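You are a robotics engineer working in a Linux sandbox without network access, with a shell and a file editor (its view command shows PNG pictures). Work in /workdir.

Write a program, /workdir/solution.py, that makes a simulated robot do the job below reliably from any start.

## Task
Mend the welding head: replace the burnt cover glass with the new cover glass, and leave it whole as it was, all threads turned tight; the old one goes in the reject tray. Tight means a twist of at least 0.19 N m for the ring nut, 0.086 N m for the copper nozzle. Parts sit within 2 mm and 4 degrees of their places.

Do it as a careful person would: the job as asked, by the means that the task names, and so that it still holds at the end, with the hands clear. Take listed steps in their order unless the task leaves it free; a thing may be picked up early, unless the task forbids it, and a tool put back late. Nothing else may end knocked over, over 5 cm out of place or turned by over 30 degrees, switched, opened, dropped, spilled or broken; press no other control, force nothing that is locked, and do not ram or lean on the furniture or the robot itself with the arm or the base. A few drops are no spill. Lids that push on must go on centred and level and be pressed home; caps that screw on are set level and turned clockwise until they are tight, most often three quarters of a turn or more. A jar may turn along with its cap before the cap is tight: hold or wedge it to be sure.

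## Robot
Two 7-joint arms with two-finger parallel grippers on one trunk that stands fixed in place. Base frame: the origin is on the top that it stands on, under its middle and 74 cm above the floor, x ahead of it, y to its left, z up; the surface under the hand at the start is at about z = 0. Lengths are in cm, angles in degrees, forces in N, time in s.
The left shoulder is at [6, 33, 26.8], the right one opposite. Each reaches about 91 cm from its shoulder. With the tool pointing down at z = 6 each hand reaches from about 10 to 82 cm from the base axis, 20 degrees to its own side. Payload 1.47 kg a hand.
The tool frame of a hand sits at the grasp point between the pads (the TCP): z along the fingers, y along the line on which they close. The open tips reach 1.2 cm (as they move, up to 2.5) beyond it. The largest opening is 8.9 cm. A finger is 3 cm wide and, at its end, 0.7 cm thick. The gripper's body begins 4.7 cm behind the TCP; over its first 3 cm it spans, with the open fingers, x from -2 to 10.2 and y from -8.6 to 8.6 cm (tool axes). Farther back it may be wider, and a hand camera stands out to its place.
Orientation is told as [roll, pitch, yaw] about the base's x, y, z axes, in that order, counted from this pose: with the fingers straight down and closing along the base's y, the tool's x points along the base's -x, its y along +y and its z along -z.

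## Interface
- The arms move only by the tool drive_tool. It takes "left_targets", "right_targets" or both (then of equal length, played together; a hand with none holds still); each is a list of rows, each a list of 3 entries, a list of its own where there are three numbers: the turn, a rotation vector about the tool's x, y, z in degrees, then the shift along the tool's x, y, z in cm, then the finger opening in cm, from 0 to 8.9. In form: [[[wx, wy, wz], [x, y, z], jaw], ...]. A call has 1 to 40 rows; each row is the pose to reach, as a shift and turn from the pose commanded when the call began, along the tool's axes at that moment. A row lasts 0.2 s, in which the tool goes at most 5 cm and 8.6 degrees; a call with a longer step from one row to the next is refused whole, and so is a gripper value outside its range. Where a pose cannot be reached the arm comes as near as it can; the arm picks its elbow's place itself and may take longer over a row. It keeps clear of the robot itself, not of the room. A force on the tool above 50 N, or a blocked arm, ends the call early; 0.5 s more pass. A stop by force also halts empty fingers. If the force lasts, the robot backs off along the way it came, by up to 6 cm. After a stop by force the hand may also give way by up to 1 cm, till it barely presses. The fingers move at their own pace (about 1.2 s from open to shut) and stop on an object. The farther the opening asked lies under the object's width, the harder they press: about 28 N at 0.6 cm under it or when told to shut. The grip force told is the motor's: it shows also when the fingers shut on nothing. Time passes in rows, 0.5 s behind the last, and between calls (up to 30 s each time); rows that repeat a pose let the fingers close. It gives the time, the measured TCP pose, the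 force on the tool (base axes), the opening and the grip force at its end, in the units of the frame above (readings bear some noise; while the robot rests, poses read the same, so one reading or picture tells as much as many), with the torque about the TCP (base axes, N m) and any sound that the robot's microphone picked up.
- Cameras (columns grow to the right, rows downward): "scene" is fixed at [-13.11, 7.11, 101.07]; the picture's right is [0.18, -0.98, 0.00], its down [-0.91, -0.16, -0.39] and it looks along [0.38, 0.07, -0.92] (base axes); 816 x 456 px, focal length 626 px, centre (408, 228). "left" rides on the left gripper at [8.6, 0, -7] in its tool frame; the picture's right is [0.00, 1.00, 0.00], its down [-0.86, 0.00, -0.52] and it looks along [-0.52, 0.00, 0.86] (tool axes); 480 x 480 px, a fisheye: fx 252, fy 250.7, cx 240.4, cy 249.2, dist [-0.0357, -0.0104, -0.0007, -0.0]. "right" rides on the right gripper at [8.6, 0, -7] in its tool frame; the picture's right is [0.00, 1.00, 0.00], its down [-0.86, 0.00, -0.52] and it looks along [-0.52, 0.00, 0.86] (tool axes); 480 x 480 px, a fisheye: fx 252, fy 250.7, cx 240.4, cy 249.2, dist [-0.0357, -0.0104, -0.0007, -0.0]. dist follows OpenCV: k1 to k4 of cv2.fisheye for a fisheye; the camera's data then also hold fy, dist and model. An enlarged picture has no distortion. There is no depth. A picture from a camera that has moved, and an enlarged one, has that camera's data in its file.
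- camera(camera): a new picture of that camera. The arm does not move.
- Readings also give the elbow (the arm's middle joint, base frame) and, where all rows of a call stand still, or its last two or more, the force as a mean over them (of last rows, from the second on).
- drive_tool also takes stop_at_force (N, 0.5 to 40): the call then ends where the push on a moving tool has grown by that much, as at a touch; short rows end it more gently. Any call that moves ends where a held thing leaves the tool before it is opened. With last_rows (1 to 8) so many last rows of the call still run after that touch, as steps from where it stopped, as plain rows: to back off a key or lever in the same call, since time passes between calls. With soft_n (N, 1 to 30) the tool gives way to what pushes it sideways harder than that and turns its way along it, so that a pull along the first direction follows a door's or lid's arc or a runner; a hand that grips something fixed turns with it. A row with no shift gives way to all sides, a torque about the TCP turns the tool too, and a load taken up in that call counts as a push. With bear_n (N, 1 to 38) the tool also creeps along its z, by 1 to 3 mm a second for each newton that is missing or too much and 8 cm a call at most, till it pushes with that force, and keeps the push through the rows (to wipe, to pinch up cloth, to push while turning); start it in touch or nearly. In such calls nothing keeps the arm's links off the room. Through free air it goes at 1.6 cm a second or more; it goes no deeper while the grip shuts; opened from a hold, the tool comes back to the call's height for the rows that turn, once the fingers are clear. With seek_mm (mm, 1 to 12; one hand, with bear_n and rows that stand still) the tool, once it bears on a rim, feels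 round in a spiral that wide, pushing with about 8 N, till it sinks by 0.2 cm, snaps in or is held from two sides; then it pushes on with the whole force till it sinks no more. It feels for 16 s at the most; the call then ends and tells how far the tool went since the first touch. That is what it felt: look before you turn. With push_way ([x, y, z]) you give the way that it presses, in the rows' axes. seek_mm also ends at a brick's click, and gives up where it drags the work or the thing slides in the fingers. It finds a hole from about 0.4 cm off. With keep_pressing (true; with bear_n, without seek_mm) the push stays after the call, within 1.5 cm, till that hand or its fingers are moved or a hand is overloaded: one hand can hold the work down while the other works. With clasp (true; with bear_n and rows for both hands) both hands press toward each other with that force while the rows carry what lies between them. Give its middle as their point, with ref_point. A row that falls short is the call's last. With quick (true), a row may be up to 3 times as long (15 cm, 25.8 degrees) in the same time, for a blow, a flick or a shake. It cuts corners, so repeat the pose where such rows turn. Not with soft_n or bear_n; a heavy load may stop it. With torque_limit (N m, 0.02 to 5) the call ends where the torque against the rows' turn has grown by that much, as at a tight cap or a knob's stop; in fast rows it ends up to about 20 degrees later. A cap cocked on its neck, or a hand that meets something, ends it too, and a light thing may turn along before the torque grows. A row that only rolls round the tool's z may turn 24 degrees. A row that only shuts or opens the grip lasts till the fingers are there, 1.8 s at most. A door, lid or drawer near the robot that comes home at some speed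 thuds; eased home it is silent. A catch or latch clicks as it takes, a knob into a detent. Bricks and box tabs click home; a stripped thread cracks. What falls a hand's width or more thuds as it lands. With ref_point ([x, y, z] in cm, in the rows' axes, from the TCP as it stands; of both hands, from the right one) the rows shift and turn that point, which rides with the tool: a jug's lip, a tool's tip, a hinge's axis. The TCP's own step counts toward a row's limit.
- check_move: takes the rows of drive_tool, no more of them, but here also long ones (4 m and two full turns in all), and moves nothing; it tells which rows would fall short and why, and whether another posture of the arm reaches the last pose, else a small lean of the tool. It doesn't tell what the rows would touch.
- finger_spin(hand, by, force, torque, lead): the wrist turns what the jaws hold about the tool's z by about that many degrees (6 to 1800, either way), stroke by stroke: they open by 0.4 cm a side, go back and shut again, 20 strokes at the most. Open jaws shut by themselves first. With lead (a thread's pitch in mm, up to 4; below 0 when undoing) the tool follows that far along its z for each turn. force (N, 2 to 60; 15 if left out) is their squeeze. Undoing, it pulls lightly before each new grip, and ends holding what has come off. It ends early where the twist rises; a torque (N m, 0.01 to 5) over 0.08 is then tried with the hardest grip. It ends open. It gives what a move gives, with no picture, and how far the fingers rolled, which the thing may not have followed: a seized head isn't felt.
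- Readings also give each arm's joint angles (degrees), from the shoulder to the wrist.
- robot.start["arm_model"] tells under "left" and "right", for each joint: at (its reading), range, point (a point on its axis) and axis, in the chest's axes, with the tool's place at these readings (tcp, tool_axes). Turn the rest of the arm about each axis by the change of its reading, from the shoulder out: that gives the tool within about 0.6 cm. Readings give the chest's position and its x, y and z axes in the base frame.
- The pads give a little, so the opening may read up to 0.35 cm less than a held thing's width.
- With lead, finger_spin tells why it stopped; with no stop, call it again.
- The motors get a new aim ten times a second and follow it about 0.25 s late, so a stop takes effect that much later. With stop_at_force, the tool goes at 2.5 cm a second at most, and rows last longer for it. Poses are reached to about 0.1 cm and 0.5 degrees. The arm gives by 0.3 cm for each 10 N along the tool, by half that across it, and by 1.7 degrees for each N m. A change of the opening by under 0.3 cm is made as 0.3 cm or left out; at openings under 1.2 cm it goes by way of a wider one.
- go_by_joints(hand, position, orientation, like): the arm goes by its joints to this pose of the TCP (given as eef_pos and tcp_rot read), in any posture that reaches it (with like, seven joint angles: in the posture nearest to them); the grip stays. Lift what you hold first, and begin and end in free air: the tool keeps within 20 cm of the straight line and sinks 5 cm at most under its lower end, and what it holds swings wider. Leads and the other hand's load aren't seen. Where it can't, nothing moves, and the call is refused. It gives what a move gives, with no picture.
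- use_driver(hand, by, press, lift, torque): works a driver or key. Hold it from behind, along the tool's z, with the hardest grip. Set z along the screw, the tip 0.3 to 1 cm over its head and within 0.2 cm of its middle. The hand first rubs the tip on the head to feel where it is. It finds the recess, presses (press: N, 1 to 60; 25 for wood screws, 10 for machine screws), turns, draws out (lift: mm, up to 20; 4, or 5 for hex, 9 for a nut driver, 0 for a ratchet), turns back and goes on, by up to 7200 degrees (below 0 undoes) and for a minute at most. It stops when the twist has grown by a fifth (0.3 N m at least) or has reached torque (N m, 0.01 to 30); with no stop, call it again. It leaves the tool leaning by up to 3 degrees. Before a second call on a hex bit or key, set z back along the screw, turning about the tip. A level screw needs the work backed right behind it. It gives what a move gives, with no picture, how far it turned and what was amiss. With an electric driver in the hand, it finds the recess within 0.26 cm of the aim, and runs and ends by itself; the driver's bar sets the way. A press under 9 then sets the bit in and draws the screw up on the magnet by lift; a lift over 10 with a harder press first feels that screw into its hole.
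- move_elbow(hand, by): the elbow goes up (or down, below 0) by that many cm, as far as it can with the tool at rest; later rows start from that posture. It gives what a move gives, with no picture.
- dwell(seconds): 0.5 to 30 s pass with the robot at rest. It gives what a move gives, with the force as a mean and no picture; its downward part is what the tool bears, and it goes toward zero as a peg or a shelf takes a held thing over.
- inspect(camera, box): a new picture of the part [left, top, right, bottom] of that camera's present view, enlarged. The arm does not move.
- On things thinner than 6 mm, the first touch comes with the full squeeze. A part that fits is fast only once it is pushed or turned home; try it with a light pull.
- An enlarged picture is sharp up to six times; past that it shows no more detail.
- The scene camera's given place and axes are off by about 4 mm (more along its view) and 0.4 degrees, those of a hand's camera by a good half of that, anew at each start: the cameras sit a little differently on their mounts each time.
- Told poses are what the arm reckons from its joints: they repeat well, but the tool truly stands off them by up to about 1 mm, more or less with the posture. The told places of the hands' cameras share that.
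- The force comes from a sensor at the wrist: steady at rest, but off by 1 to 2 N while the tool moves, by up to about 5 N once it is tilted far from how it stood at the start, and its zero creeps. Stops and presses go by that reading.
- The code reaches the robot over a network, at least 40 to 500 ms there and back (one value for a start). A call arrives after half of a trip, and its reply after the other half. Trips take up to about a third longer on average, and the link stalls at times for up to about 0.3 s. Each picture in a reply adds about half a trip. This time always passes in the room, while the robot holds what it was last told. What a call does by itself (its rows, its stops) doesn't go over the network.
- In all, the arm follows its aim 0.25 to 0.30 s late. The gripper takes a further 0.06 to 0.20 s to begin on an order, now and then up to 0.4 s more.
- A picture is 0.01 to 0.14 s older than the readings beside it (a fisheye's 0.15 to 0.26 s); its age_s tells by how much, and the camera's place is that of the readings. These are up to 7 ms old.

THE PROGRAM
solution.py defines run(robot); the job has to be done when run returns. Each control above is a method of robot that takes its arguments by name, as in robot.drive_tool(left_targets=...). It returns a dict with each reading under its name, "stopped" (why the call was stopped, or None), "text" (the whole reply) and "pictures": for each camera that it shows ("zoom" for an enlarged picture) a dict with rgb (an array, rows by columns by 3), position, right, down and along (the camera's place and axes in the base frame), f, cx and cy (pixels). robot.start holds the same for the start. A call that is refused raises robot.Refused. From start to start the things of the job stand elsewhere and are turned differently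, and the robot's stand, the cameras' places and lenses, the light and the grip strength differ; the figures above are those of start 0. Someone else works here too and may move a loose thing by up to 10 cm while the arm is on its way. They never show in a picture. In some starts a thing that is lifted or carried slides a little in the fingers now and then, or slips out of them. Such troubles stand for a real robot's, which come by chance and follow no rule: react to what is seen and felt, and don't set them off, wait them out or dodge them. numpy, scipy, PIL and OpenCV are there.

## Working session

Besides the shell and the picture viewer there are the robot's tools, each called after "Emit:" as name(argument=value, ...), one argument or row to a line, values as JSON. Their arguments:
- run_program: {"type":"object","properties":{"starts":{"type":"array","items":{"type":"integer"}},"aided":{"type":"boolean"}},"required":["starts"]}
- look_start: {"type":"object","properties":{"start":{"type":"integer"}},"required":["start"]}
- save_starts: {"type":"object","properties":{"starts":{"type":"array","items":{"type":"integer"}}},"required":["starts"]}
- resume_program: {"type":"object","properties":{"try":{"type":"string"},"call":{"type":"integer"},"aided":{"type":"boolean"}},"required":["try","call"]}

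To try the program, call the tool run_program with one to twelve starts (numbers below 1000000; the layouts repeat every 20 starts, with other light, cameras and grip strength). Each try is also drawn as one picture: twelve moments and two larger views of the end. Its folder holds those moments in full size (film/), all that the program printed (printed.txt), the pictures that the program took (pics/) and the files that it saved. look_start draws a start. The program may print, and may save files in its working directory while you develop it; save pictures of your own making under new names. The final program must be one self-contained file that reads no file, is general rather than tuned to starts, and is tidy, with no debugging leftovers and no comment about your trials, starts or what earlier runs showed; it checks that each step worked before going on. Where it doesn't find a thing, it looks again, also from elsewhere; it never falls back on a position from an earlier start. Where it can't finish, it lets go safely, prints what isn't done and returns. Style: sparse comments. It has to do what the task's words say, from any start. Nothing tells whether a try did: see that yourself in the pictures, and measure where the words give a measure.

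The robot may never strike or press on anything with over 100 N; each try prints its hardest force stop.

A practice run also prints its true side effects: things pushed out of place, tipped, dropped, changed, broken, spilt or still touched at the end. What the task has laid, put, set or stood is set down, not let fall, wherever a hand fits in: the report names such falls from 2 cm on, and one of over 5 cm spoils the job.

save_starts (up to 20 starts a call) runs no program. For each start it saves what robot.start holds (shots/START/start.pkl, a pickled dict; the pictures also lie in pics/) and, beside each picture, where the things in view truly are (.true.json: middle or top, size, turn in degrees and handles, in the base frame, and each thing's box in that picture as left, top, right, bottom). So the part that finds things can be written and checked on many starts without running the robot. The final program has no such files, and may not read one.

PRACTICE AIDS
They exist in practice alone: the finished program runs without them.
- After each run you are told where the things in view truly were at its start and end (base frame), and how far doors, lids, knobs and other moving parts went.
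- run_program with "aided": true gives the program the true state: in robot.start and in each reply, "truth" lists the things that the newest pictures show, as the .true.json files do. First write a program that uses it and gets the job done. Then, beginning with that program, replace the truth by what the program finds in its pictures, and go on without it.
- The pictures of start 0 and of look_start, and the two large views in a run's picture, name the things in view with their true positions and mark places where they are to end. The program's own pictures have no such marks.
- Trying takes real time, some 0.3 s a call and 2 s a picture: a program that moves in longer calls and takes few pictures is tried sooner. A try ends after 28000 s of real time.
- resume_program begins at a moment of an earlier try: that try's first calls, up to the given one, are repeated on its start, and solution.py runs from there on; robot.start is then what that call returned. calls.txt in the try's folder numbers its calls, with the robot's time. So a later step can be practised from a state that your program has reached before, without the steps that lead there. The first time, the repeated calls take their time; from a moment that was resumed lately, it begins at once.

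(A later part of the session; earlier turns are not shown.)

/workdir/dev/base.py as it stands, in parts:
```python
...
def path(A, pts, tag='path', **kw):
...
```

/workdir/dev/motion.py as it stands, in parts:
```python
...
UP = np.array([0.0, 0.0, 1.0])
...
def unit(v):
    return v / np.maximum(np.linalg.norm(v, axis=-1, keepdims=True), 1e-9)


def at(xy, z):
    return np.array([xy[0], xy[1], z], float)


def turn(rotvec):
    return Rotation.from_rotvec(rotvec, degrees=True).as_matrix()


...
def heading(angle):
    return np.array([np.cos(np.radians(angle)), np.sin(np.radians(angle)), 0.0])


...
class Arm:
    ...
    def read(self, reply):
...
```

View /tmp/a.png

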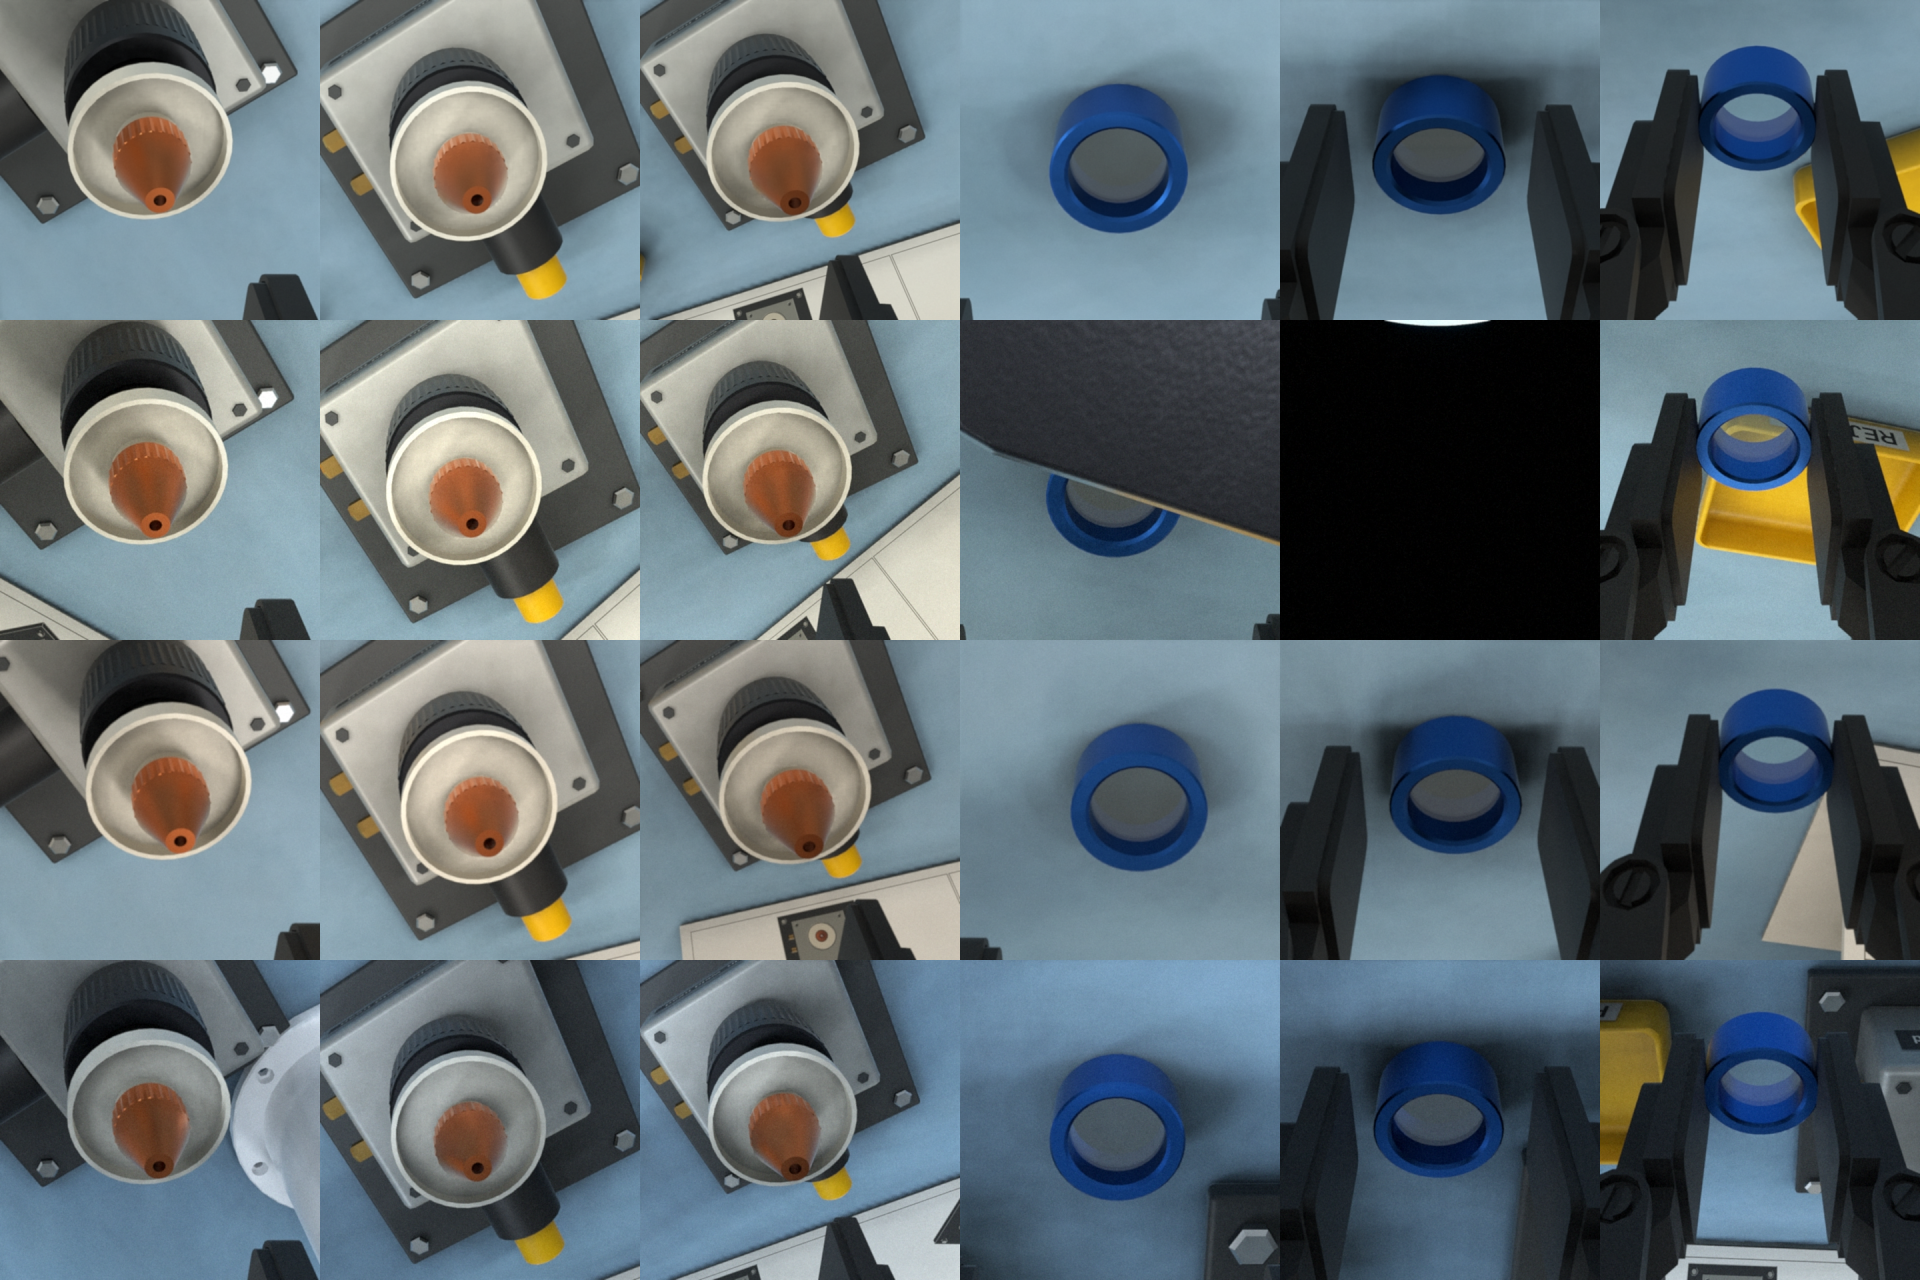

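View /tmp/b.png

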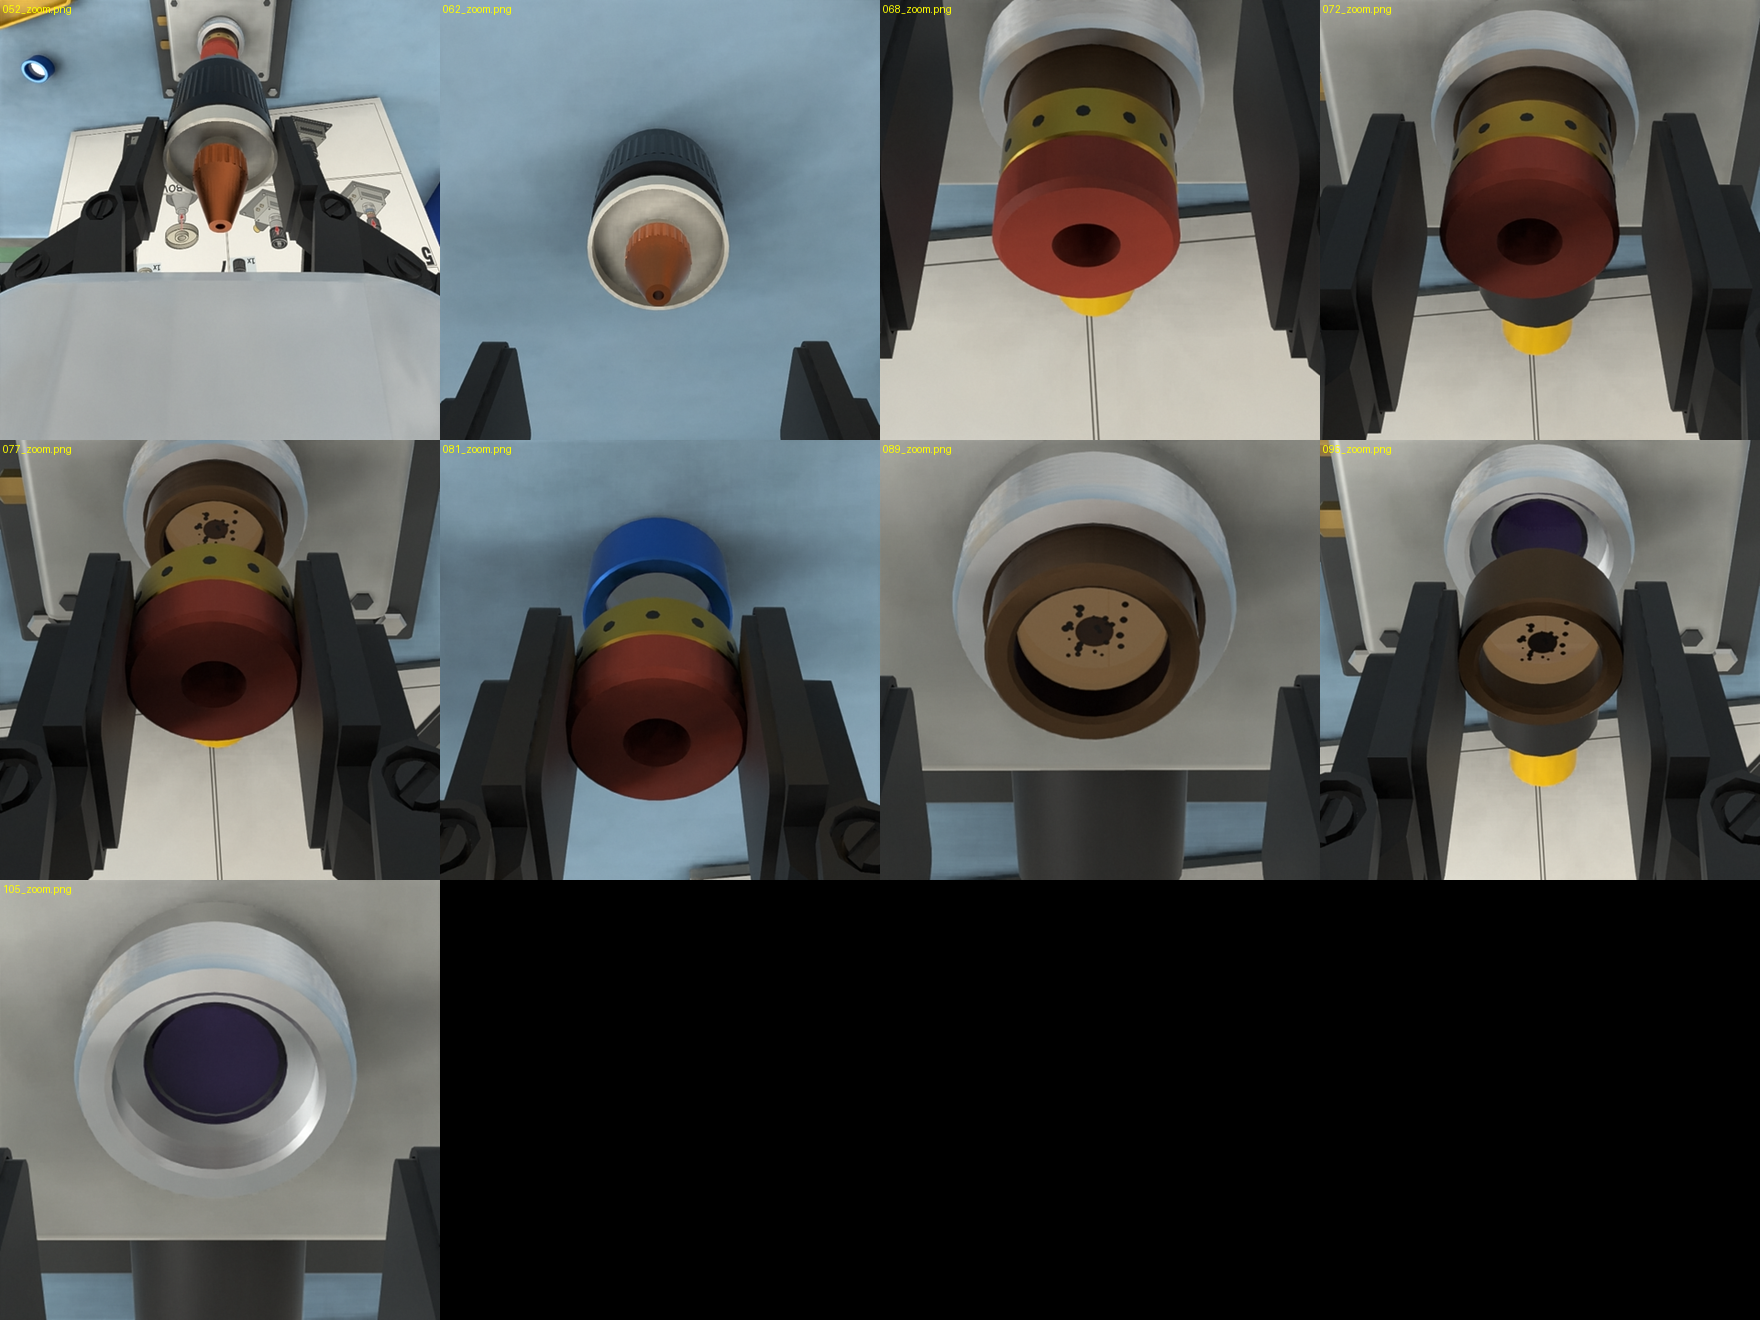

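```bash
cd /workdir && cat > dev/view.py <<'E'
# ---------------------------------------------------------------- pictures

ROUND = np.array([heading(angle) for angle in range(0, 360, 5)])


class View:
    """A picture whose camera is corrected by mount: a shift and a turn in its own axes."""

    def __init__(self, picture, mount=np.zeros(6)):
        self.picture = picture
        axes = np.column_stack([picture[key] for key in ("right", "down", "along")])
        self.eye = picture["position"] + axes @ mount[:3]
        self.axes = axes @ turn(mount[3:])
        self.focal = np.array([picture["f"], picture.get("fy", picture["f"])])
        self.centre = np.array([picture["cx"], picture["cy"]])
        self.dist = picture.get("dist")

    def bend(self, angle):
        if self.dist is None:
            return np.tan(np.minimum(angle, 1.5))
        return angle * np.polyval([*self.dist[::-1], 1.0], angle ** 2)

    def project(self, points):
        local = (points - self.eye) @ self.axes
        angle = np.arctan2(np.linalg.norm(local[..., :2], axis=-1), local[..., 2])
        return self.centre + self.focal * unit(local[..., :2]) * self.bend(np.minimum(angle, 1.6))[..., None]

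    def rays(self, pixels):
        flat = (pixels - self.centre) / self.focal
        angles = np.linspace(0, 1.5, 1500)
        angle = np.interp(np.linalg.norm(flat, axis=-1), self.bend(angles), angles)[..., None]
        return np.concatenate([unit(flat) * np.sin(angle), np.cos(angle)], -1) @ self.axes.T

    def on_level(self, pixels, z):
        rays = self.rays(pixels)
        return self.eye + rays * ((z - self.eye[2]) / np.minimum(rays[..., 2:], -1e-3))
E
cat > dev/lib.py <<'E'
import pickle, json, glob, sys, os
os.chdir('/workdir')
exec(open('dev/motion.py').read()); exec(open('dev/view.py').read())
def truth(ts, name):
    for t in ts:
        if t['name'] == name and 'centre' in t: return t
def save(path, rows, size=None):
    if size: rows=[[cv2.resize(i,(size,size),interpolation=cv2.INTER_AREA) for i in r] for r in rows]
    n=max(len(r) for r in rows); rows=[r+[np.zeros_like(r[0])]*(n-len(r)) for r in rows]
    cv2.imwrite(path, np.vstack([np.hstack(r) for r in rows])[:,:,::-1])
def loadpic(path):
    j=json.load(open(path[:-4]+'.json')); p={k:(np.array(v,float) if isinstance(v,list) else v) for k,v in j.items()}
    p['rgb']=cv2.imread(path)[:,:,::-1].copy(); return p
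STUDY=[1,2,3,5,7,13,14,18]
def study(k): return pickle.load(open(f'runs/013_start{k}/data.pkl','rb'))
E
cat runs/011_start0/pics/077_zoom.json; ls shots/0 shots/0/pics; python3 - <<'E'
exec(open('/workdir/dev/lib.py').read())
for k in range(20):
    s=pickle.load(open(f'shots/{k}/start.pkl','rb')); p=s['pictures']['right']; v=View(p)
    t=json.load(open(glob.glob(f'shots/{k}/pics/*right.true.json')[0]))
    t=t if isinstance(t,list) else t['things']
    im=p['rgb'].astype(float)
    tab=np.median(im[60:200,100:380].reshape(-1,3),0); grey=np.median(im[430:460,180:300].reshape(-1,3),0)
    f=lambda n:(truth(t,n) or {}).get('centre')
    print(k, tab, np.round(np.log(tab/tab[1]),2)[[0,2]], grey, np.round(np.log(grey/grey[1]),2)[[0,2]], f('copper nozzle'), f('new cover glass'), f('reject tray'), np.round(s['right_eef_pos']), s['chest position'])
E
```

```text
{"position": [13.48, 19.98, 20.1], "right": [0.001, 1.0, -0.0005], "down": [0.8559, -0.0006, 0.5172], "along": [0.5172, -0.0009, -0.8559], "f": 759.5, "cx": 237.6, "cy": 58.2, "age_s": 0.194}shots/0:
pics
start.pkl

shots/0/pics:
000_left.json
000_left.png
000_left.true.json
000_right.json
000_right.png
000_right.true.json
000_scene.json
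000_scene.png
000_scene.true.json
0 [136. 161. 174.] [-0.17  0.08] [159. 161. 159.] [-0.01 -0.01] [22.0, 20.0, 15.8] [27.6, -2.0, 0.8] [16.8, -1.2, 1.3] [32.  4. 41.] [-0.02, 0.01, 26.8]
1 [126. 149. 159.] [-0.17  0.06] [142. 146. 146.] [-0.03  0.  ] [27.0, 10.0, 15.8] [17.8, -18.8, 0.8] [33.3, -10.7, 1.3] [ 38. -10.  39.] [-0.0, -0.01, 26.8]
2 [135. 160. 170.] [-0.17  0.06] [150. 154. 150.] [-0.03 -0.03] [27.0, 25.0, 15.8] [12.1, 0.9, 0.8] [21.6, 7.5, 1.3] [39.  5. 36.] [0.02, -0.0, 26.8]
3 [135. 158. 168.] [-0.16  0.06] [138. 137. 135.] [ 0.01 -0.01] [27.0, 10.0, 15.8] [32.3, -8.3, 0.8] None [39. -3. 43.] [0.01, 0.01, 26.8]
4 [148. 185. 214.] [-0.22  0.15] [156. 167. 176.] [-0.07  0.05] [27.0, 25.0, 15.8] [18.9, 13.5, 0.8] [24.5, -0.7, 1.3] [39.  0. 42.] [0.0, 0.01, 26.81]
5 [119. 140. 155.] [-0.16  0.1 ] [136. 135. 136.] [0.01 0.01] [27.0, 10.0, 15.8] [24.7, -6.4, 0.8] [26.4, -18.7, 1.3] [ 38. -10.  42.] [-0.02, -0.0, 26.78]
6 [129. 166. 191.] [-0.25  0.14] [142. 157. 166.] [-0.1   0.06] [27.0, 10.0, 15.8] [32.1, -13.7, 0.8] [17.9, -12.1, 1.3] [ 37. -12.  41.] [0.01, 0.01, 26.8]
7 [149. 178. 196.] [-0.18  0.1 ] [151. 154. 154.] [-0.02  0.  ] [32.0, 20.0, 15.8] [39.8, 0.4, 0.8] [40.9, -13.4, 1.3] [32. -3. 37.] [0.01, -0.01, 26.78]
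8 [119. 143. 148.] [-0.18  0.03] [136. 143. 140.] [-0.05 -0.02] [27.0, 25.0, 15.8] [19.5, 7.0, 0.8] [30.7, 2.8, 1.3] [39.  5. 33.] [0.01, -0.01, 26.81]
9 [125. 164. 183.] [-0.27  0.11] [137. 153. 156.] [-0.11  0.02] [27.0, 10.0, 15.8] [33.6, -9.4, 0.8] None [ 38. -10.  42.] [-0.01, 0.0, 26.81]
10 [155. 179. 186.] [-0.14  0.04] [163. 161. 155.] [ 0.01 -0.04] [22.0, 10.0, 15.8] [29.9, -11.0, 0.8] None [38. -9. 43.] [0.01, 0.01, 26.8]
11 [119. 142. 147.] [-0.18  0.03] [128. 132. 126.] [-0.03 -0.05] [27.0, 10.0, 15.8] [29.4, -2.0, 0.8] [17.9, -12.7, 1.3] [38. -9. 35.] [0.01, 0.0, 26.79]
12 [118. 137. 150.] [-0.15  0.09] [128. 127. 127.] [0.01 0.  ] [27.0, 25.0, 15.8] [17.3, 15.8, 0.8] [29.9, 3.6, 1.3] [32.  2. 43.] [0.0, 0.0, 26.8]
13 [129. 148. 156.] [-0.14  0.05] [154. 154. 155.] [0.   0.01] [27.0, 20.0, 15.8] [23.2, 10.2, 0.8] [31.9, -1.4, 1.3] [39.  6. 35.] [-0.01, 0.0, 26.83]
14 [119. 153. 180.] [-0.25  0.16] [156. 170. 184.] [-0.09  0.08] [12.0, 20.0, 15.8] [4.6, 10.3, 0.8] None [32.  4. 42.] [-0.0, -0.0, 26.81]
15 [123. 139. 143.] [-0.12  0.03] [141. 136. 127.] [ 0.04 -0.07] [27.0, 10.0, 15.8] [15.2, -8.6, 0.8] [30.2, -9.7, 1.3] [38. -9. 43.] [-0.01, 0.01, 26.81]
16 [139. 165. 181.] [-0.17  0.09] [159. 165. 166.] [-0.04  0.01] [32.0, 15.0, 15.8] [16.0, -10.6, 0.8] [37.0, -3.9, 1.3] [39. -6. 34.] [0.01, -0.01, 26.81]
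17 [104. 127. 142.] [-0.2   0.11] [143. 145. 147.] [-0.01  0.01] [22.0, 20.0, 15.8] [18.1, 5.2, 0.8] [24.4, -9.4, 1.3] [46.  1. 36.] [-0.01, -0.0, 26.81]
18 [130. 153. 163.] [-0.16  0.06] [157. 161. 159.] [-0.03 -0.01] [17.0, 20.0, 15.8] [3.5, -7.9, 0.8] [27.8, -10.0, 1.3] [32.  3. 40.] [0.0, -0.01, 26.81]
19 [134. 155. 167.] [-0.15  0.07] [159. 160. 160.] [-0.01  0.  ] [32.0, 20.0, 15.8] [37.2, -2.9, 0.8] [38.6, -13.3, 1.3] [46. -5. 35.] [-0.01, 0.01, 26.81]
```

```bash
cd /workdir && ls runs/013_start2/pics runs/013_start18/pics | head -60; python3 - <<'E'
exec(open('/workdir/dev/lib.py').read())
ims=[]
for k in (2,14,18):
    fs=sorted(glob.glob(f'runs/013_start{k}/pics/*_right.png'))
    for f in fs[-2:]:
        ims.append(cv2.resize(cv2.imread(f)[:,:,::-1],(640,640),interpolation=cv2.INTER_CUBIC)); print(f, json.load(open(f[:-4]+'.json'))['position'])
save('/tmp/a.png',[ims[0::2],ims[1::2]])
E
```

```text
runs/013_start18/pics:
000_left.json
000_left.png
000_right.json
000_right.png
000_scene.json
000_scene.png
004_right.json
004_right.png
007_zoom.json
007_zoom.png
011_zoom.json
011_zoom.png
014_zoom.json
014_zoom.png
017_zoom.json
017_zoom.png
024_zoom.json
024_zoom.png
025_right.json
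025_right.png
028_zoom.json
028_zoom.png
031_zoom.json
031_zoom.png
034_zoom.json
034_zoom.png
036_zoom.json
036_zoom.png
039_zoom.json
039_zoom.png
041_zoom.json
041_zoom.png
047_zoom.json
047_zoom.png
050_zoom.json
050_zoom.png
052_zoom.json
052_zoom.png
055_zoom.json
055_zoom.png
057_zoom.json
057_zoom.png

runs/013_start2/pics:
000_left.json
000_left.png
000_right.json
000_right.png
000_scene.json
000_scene.png
004_right.json
004_right.png
007_zoom.json
007_zoom.png
010_zoom.json
010_zoom.png
014_zoom.json
014_zoom.png
017_zoom.json
runs/013_start2/pics/004_right.png [16.47, -0.04, 43.03]
runs/013_start2/pics/024_right.png [4.09, -2.08, 17.12]
runs/013_start14/pics/004_right.png [16.42, -0.01, 49.45]
runs/013_start14/pics/023_right.png [-3.96, 10.3, 17.06]
runs/013_start18/pics/004_right.png [16.42, -0.02, 46.88]
runs/013_start18/pics/025_right.png [-4.58, -5.04, 17.04]
```

View /tmp/a.png

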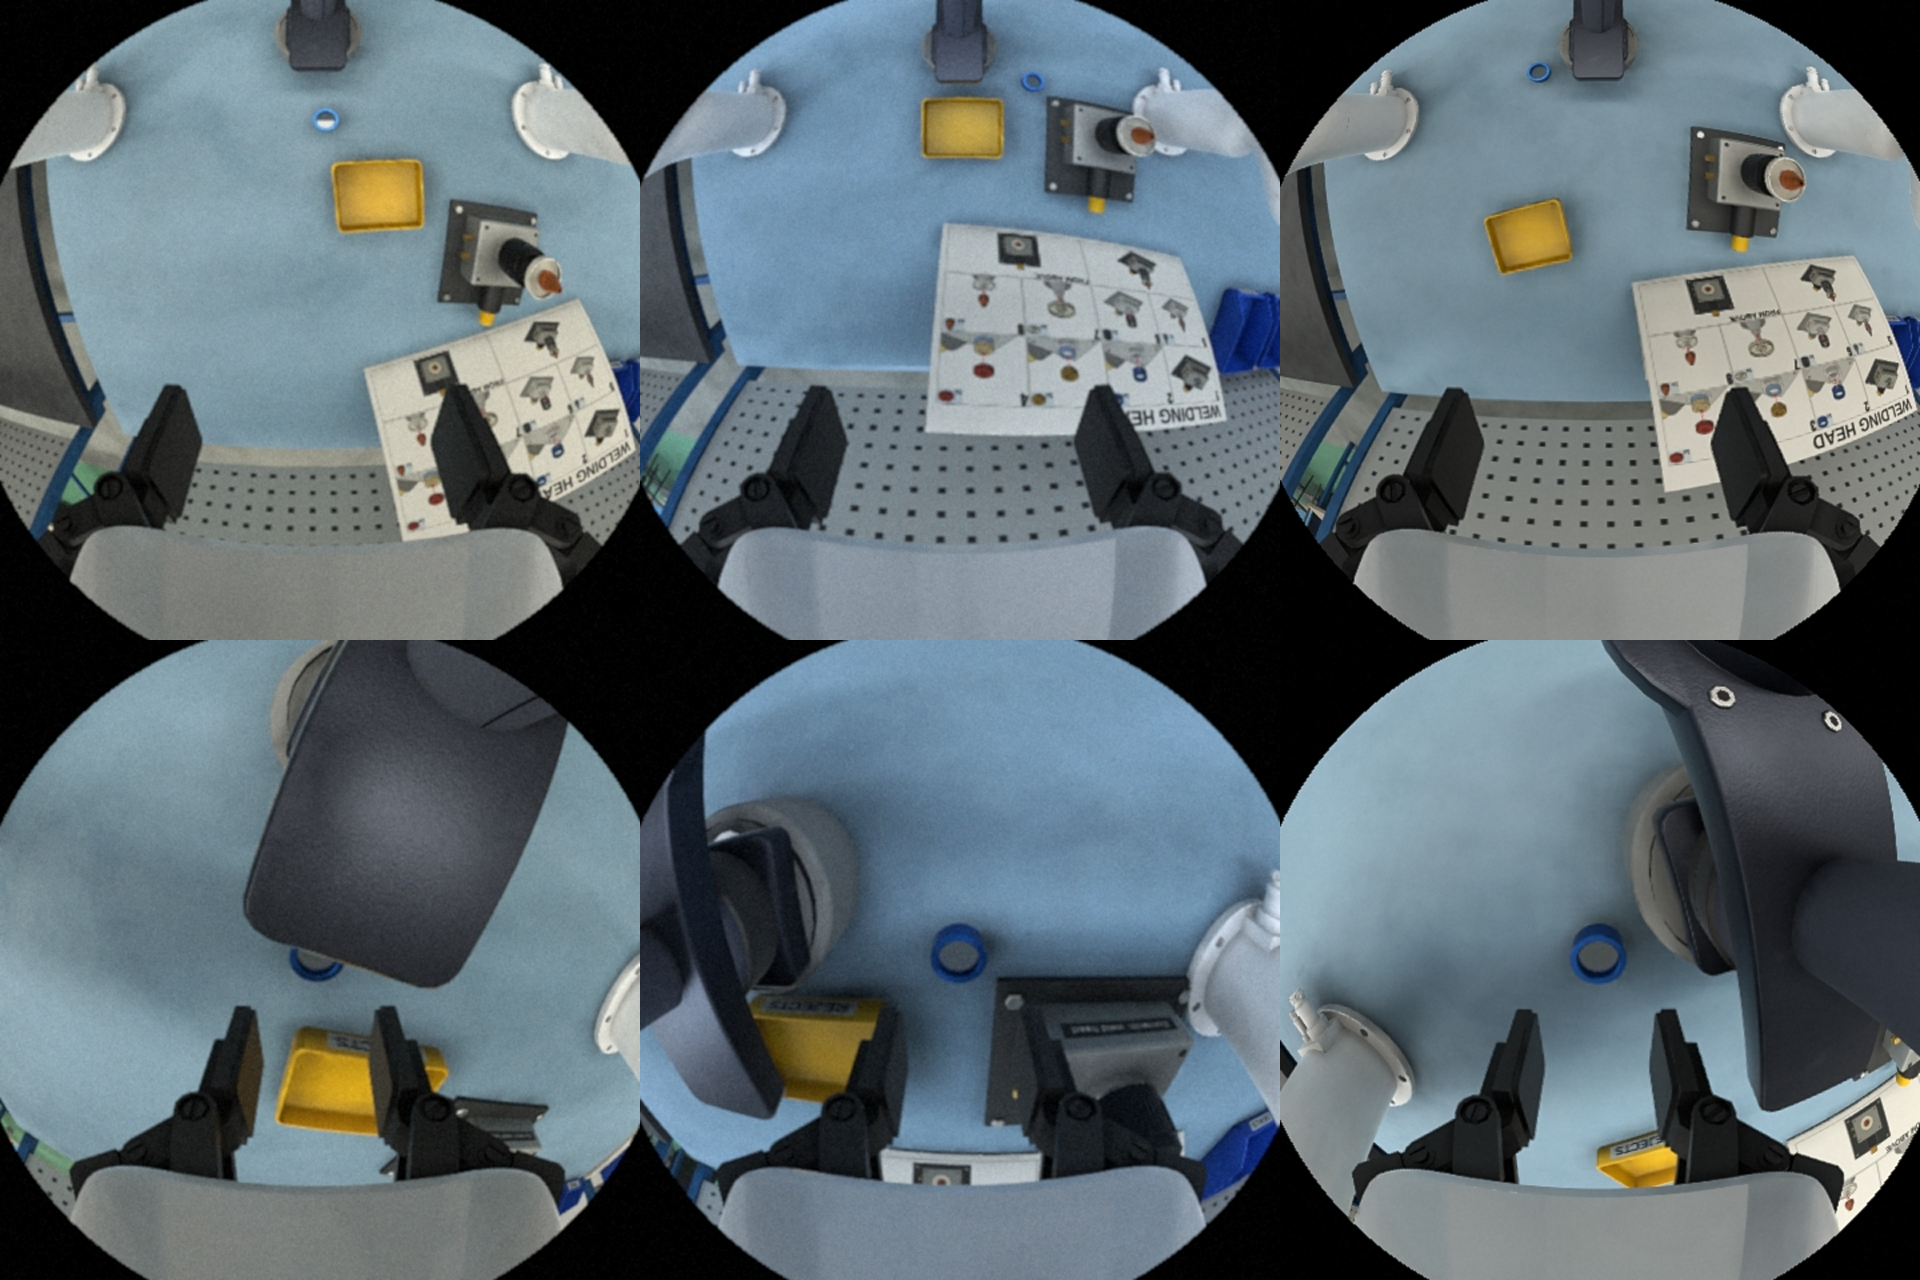

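View /workdir/runs/013_start2/film.png

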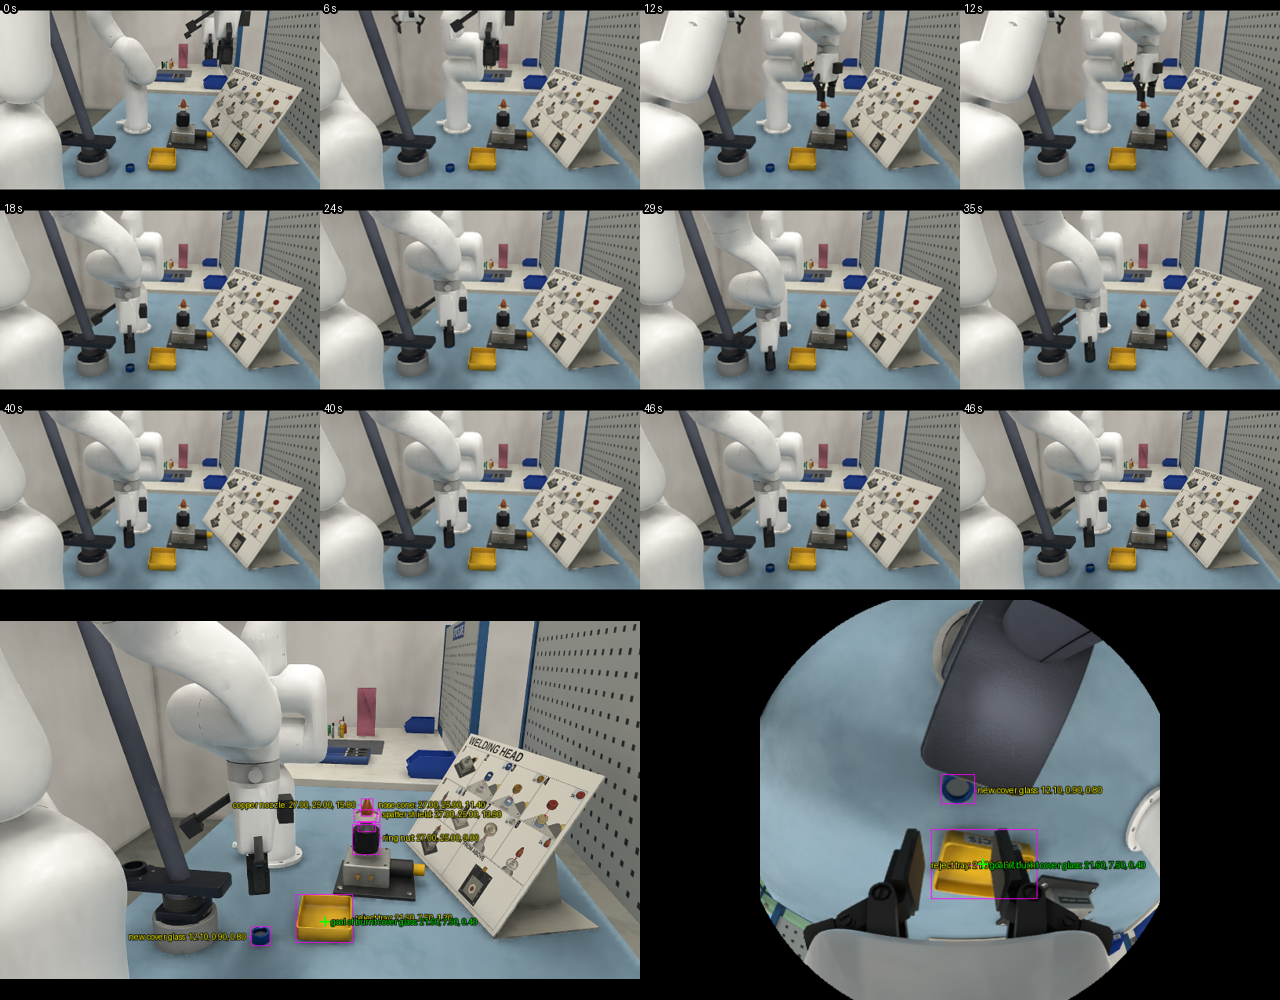

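```bash
cd /workdir && python3 - <<'E'
exec(open('/workdir/dev/lib.py').read())
def tri(obs):
    A=np.zeros((3,3)); b=np.zeros(3)
    for f,uv in obs:
        v=View(loadpic(f)); d=v.rays(np.array(uv)*0.75); M=np.eye(3)-np.outer(d,d); A+=M; b+=M@v.eye
    return np.round(np.linalg.solve(A,b),1)
a='runs/013_start2/pics/004_right.png'; b='runs/013_start2/pics/024_right.png'
print(tri([(a,(289,68)),(b,(240,288))]), tri([(a,(346,68)),(b,(452,355))]))
v=View(loadpic('runs/013_start14/pics/023_right.png'))
print(v.on_level(np.array([[215,250],[190,180],[140,160]])*0.75,0).round(1))
v=View(loadpic('runs/013_start18/pics/025_right.png'))
print(v.on_level(np.array([[345,220],[380,135],[390,320]])*0.75,0).round(1))
print(v.on_level(np.array([[470,468],[400,80],[330,10]])*0.75,10.5).round(1))
print(v.on_level(np.array([[515,290],[560,225],[600,345]])*0.75,11).round(1))
v=View(loadpic(a)); print(v.on_level(np.array([[125,125],[100,158],[515,125],[545,158]])*0.75,0.5).round(1))
E
python3 - <<'E'
exec(open('/workdir/dev/lib.py').read())
d=study(1)
big=lambda im:cv2.resize(im,(900,900),interpolation=cv2.INTER_CUBIC)
save('/tmp/a.png',[[big(d[4]['pic']['rgb'][30:400,70:440].copy()),big(loadpic('runs/011_start0/pics/052_zoom.png')['rgb'][40:300,110:370].copy())]])
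E
```

```text
[ 7.4 -2.9 10.4] [ 7.3  2.4 10.6]
[[ 1.1  4.6  0. ]
 [-3.   3.5  0. ]
 [-4.6  0.5  0. ]]
[[-0.8 -5.1  0. ]
 [-4.6 -2.   0. ]
 [ 5.8 -4.4  0. ]]
[[ 6.6 -3.2 10.5]
 [-5.6 -3.1 10.5]
 [-7.6 -3.8 10.5]]
[[-0.7 -1.8 11. ]
 [-2.  -0.3 11. ]
 [ 2.2  1.5 11. ]]
[[  8.8 -26.9   0.5]
 [ 12.7 -31.8   0.5]
 [  8.8  26.6   0.5]
 [ 12.5  32.5   0.5]]
```

View /tmp/a.png

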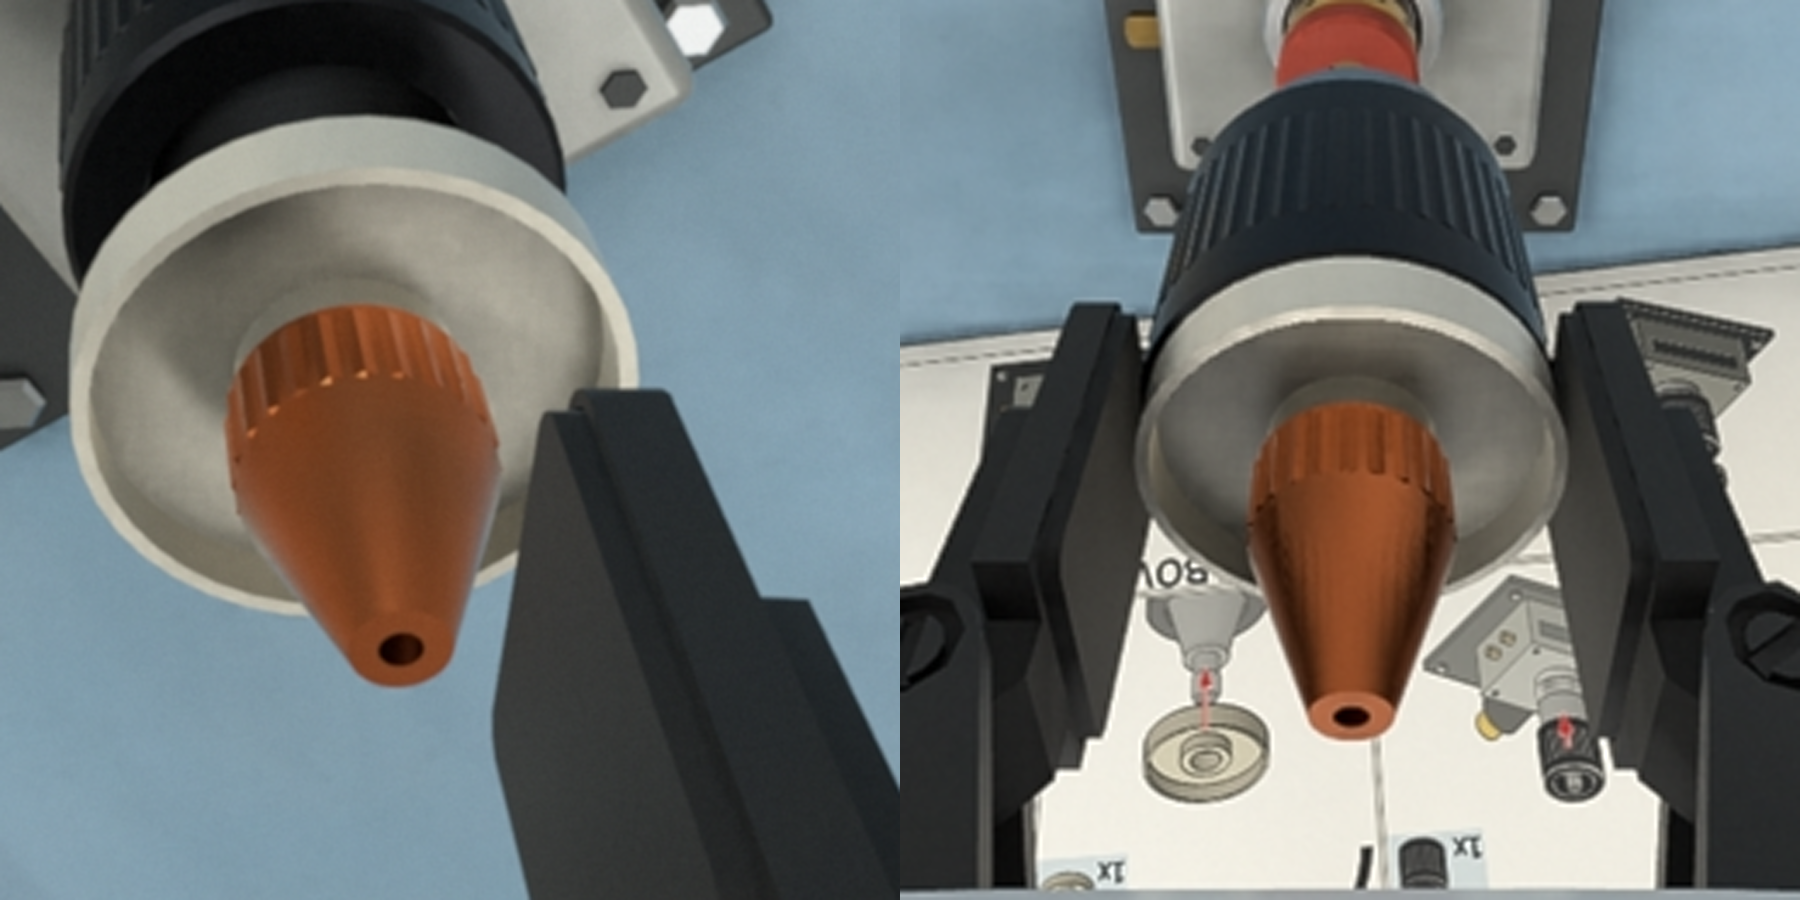

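```bash
cd /workdir && python3 - <<'E'
exec(open('/workdir/dev/lib.py').read())
pics=[study(14)[6]['pic'],study(14)[8]['pic'],study(2)[4]['pic'],study(14)[3]['pic']]+[loadpic(f'runs/011_start0/pics/{n}_zoom.png') for n in ('072','077','081','095')]
def ch(rgb):
    r,g,b=cv2.GaussianBlur(rgb.astype(np.float32),(0,0),1.0).transpose(2,0,1)
    return [(b-r)/(b+r+10),(r-g)/(r+g+10),(g-b)/(g+b+10)]
rows=[[p['rgb'] for p in pics]]
for i in range(3):
    rows.append([cv2.applyColorMap(np.clip(np.floor(ch(p['rgb'])[i]*10+1)*28,0,255).astype(np.uint8),cv2.COLORMAP_TURBO)[:,:,::-1] for p in pics])
save('/tmp/a.png',rows,248)
E
```

```text
(no output)
```

View /tmp/a.png

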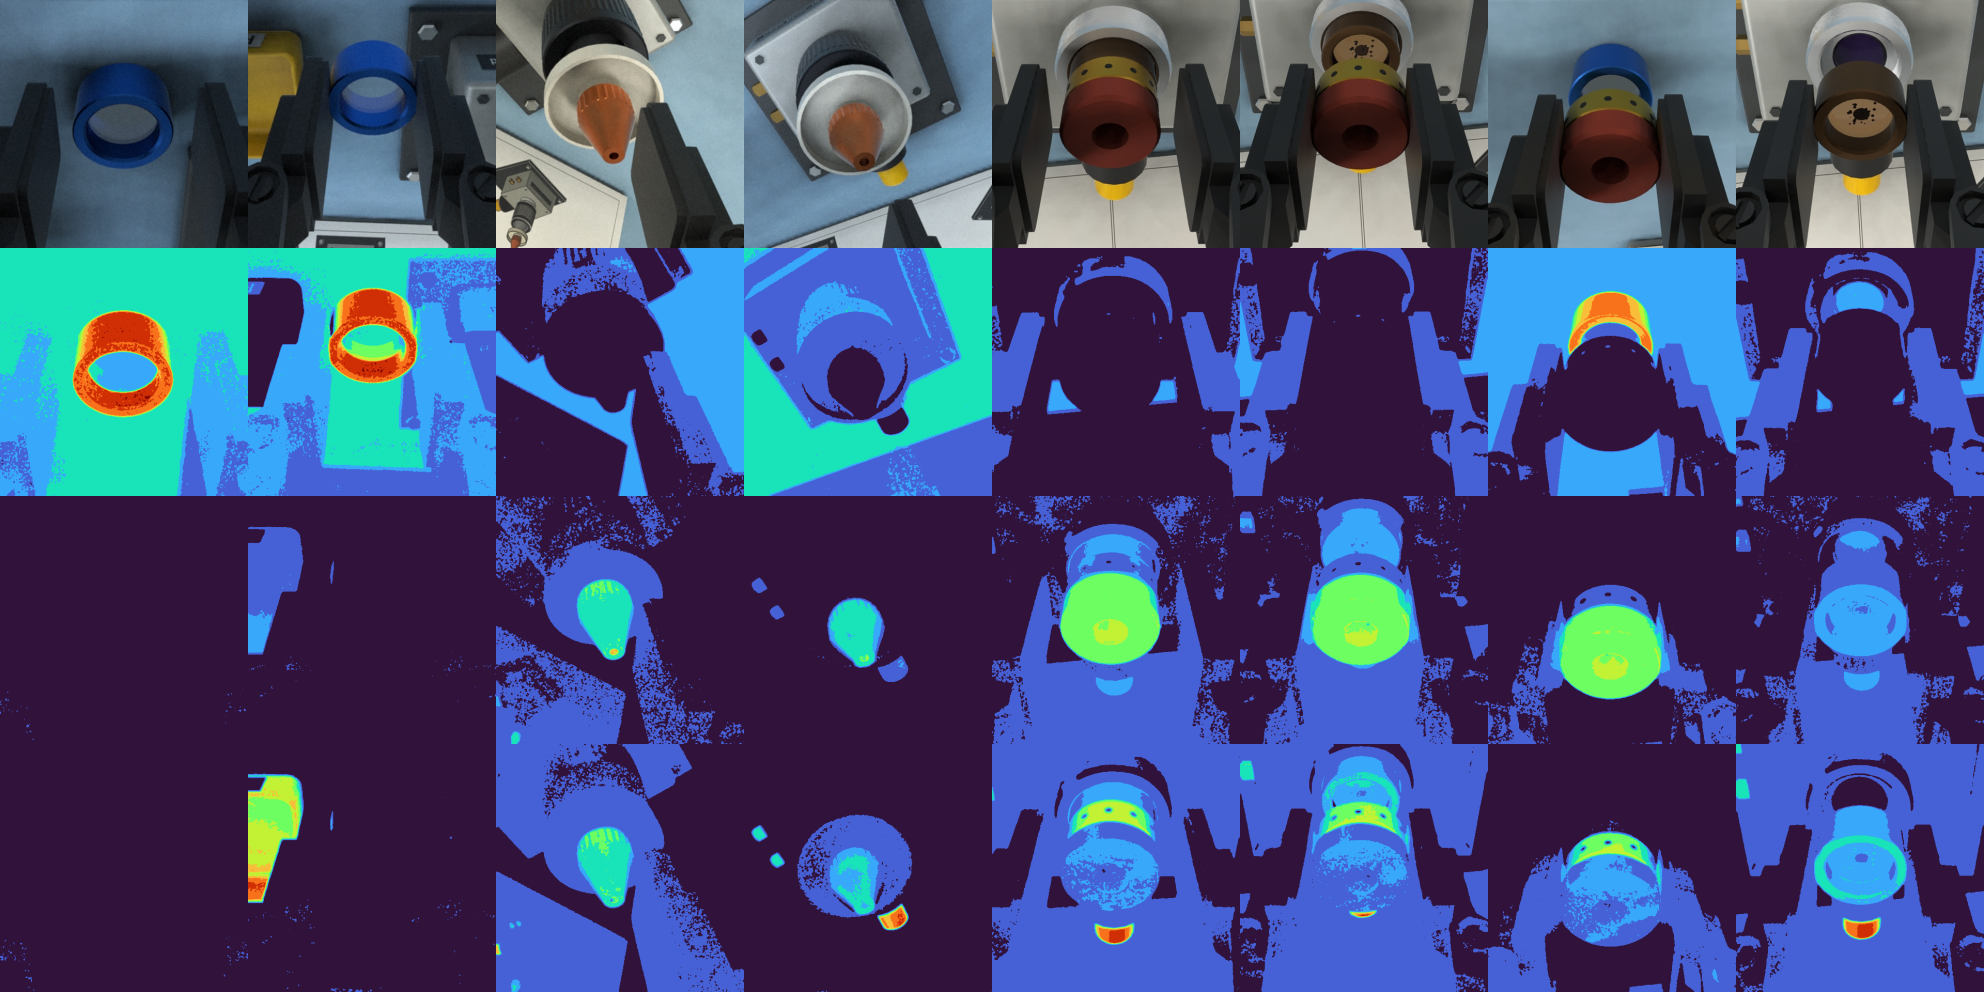

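```bash
cd /workdir && cat > dev/t1.py <<'E'
exec(open('/workdir/dev/lib.py').read())
WAYS=ROUND[::2,:2].T
def ch(rgb,s=1.0):
    r,g,b=cv2.GaussianBlur(rgb.astype(np.float32),(0,0),s).transpose(2,0,1)
    return [(b-r)/(b+r+10),(r-g)/(r+g+10),(g-b)/(g+b+10)]
def hull(mask):
    mask=cv2.morphologyEx(mask.astype(np.uint8),cv2.MORPH_OPEN,np.ones((3,3),np.uint8))
    cs,_=cv2.findContours(mask,cv2.RETR_EXTERNAL,cv2.CHAIN_APPROX_NONE); c=max(cs,key=cv2.contourArea)[:,0].astype(float)
    return (c@WAYS).max(0)+0.5
def body(profile,foot,lean=(0,0)):
    pts=np.concatenate([ROUND*r+UP*z for r,z in profile]); return foot+pts@turn([*lean,0]).T
def sup(view,pts): return (view.project(pts)@WAYS).max(0)
D={k:study(k) for k in STUDY}
obs={}
for k in STUDY:
    d=D[k]; H=np.array(truth(d[1]['truth'],'copper nozzle')['centre'])
    hs=[]
    for x in d[1:5]:
        c=ch(x['pic']['rgb']); hs.append((x['pic'],hull((c[1]>0.13)&(c[2]<0.42))))
    obs[k]=(H,hs)
def res(p):
    prof=[(p[0],p[1]),(p[0],p[2]),(p[3],p[4])]; out=[]
    for i,k in enumerate(STUDY):
        m=p[5+6*i:11+6*i]; H,hs=obs[k]
        for pic,h in hs: out.append(sup(View(pic,m),body(prof,at(H,0)))-h)
        out.append(m/np.array([.25,.25,.3,.25,.25,.25])*3)
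    return np.concatenate(out)
if __name__=='__main__':
    r=least_squares(res,np.r_[1.1,14.3,15.1,0.38,17.3,np.zeros(6*8)],loss='soft_l1')
    print(r.x[:5].round(3)); print(r.x[5:].reshape(-1,6).round(2)); print(np.sqrt((r.fun**2).mean()))
E
python3 dev/t1.py
```

```text
[ 1.123 14.244 14.843  0.404 17.188]
[[ 0.15  0.04  0.07  0.02 -0.26  0.18]
 [ 0.19  0.21  0.06  0.74  0.2  -0.02]
 [-0.14 -0.09  0.06 -0.17 -0.73  0.88]
 [-0.08 -0.04 -0.31 -0.    0.15  0.07]
 [ 0.   -0.13  0.31  0.24 -0.04  0.25]
 [-0.32  0.19 -0.29  0.    0.89 -0.64]
 [-0.13 -0.06 -0.19  0.04  0.57 -0.41]
 [ 0.12 -0.06 -0.1   0.21  0.11 -0.31]]
1.4689115516745141
```

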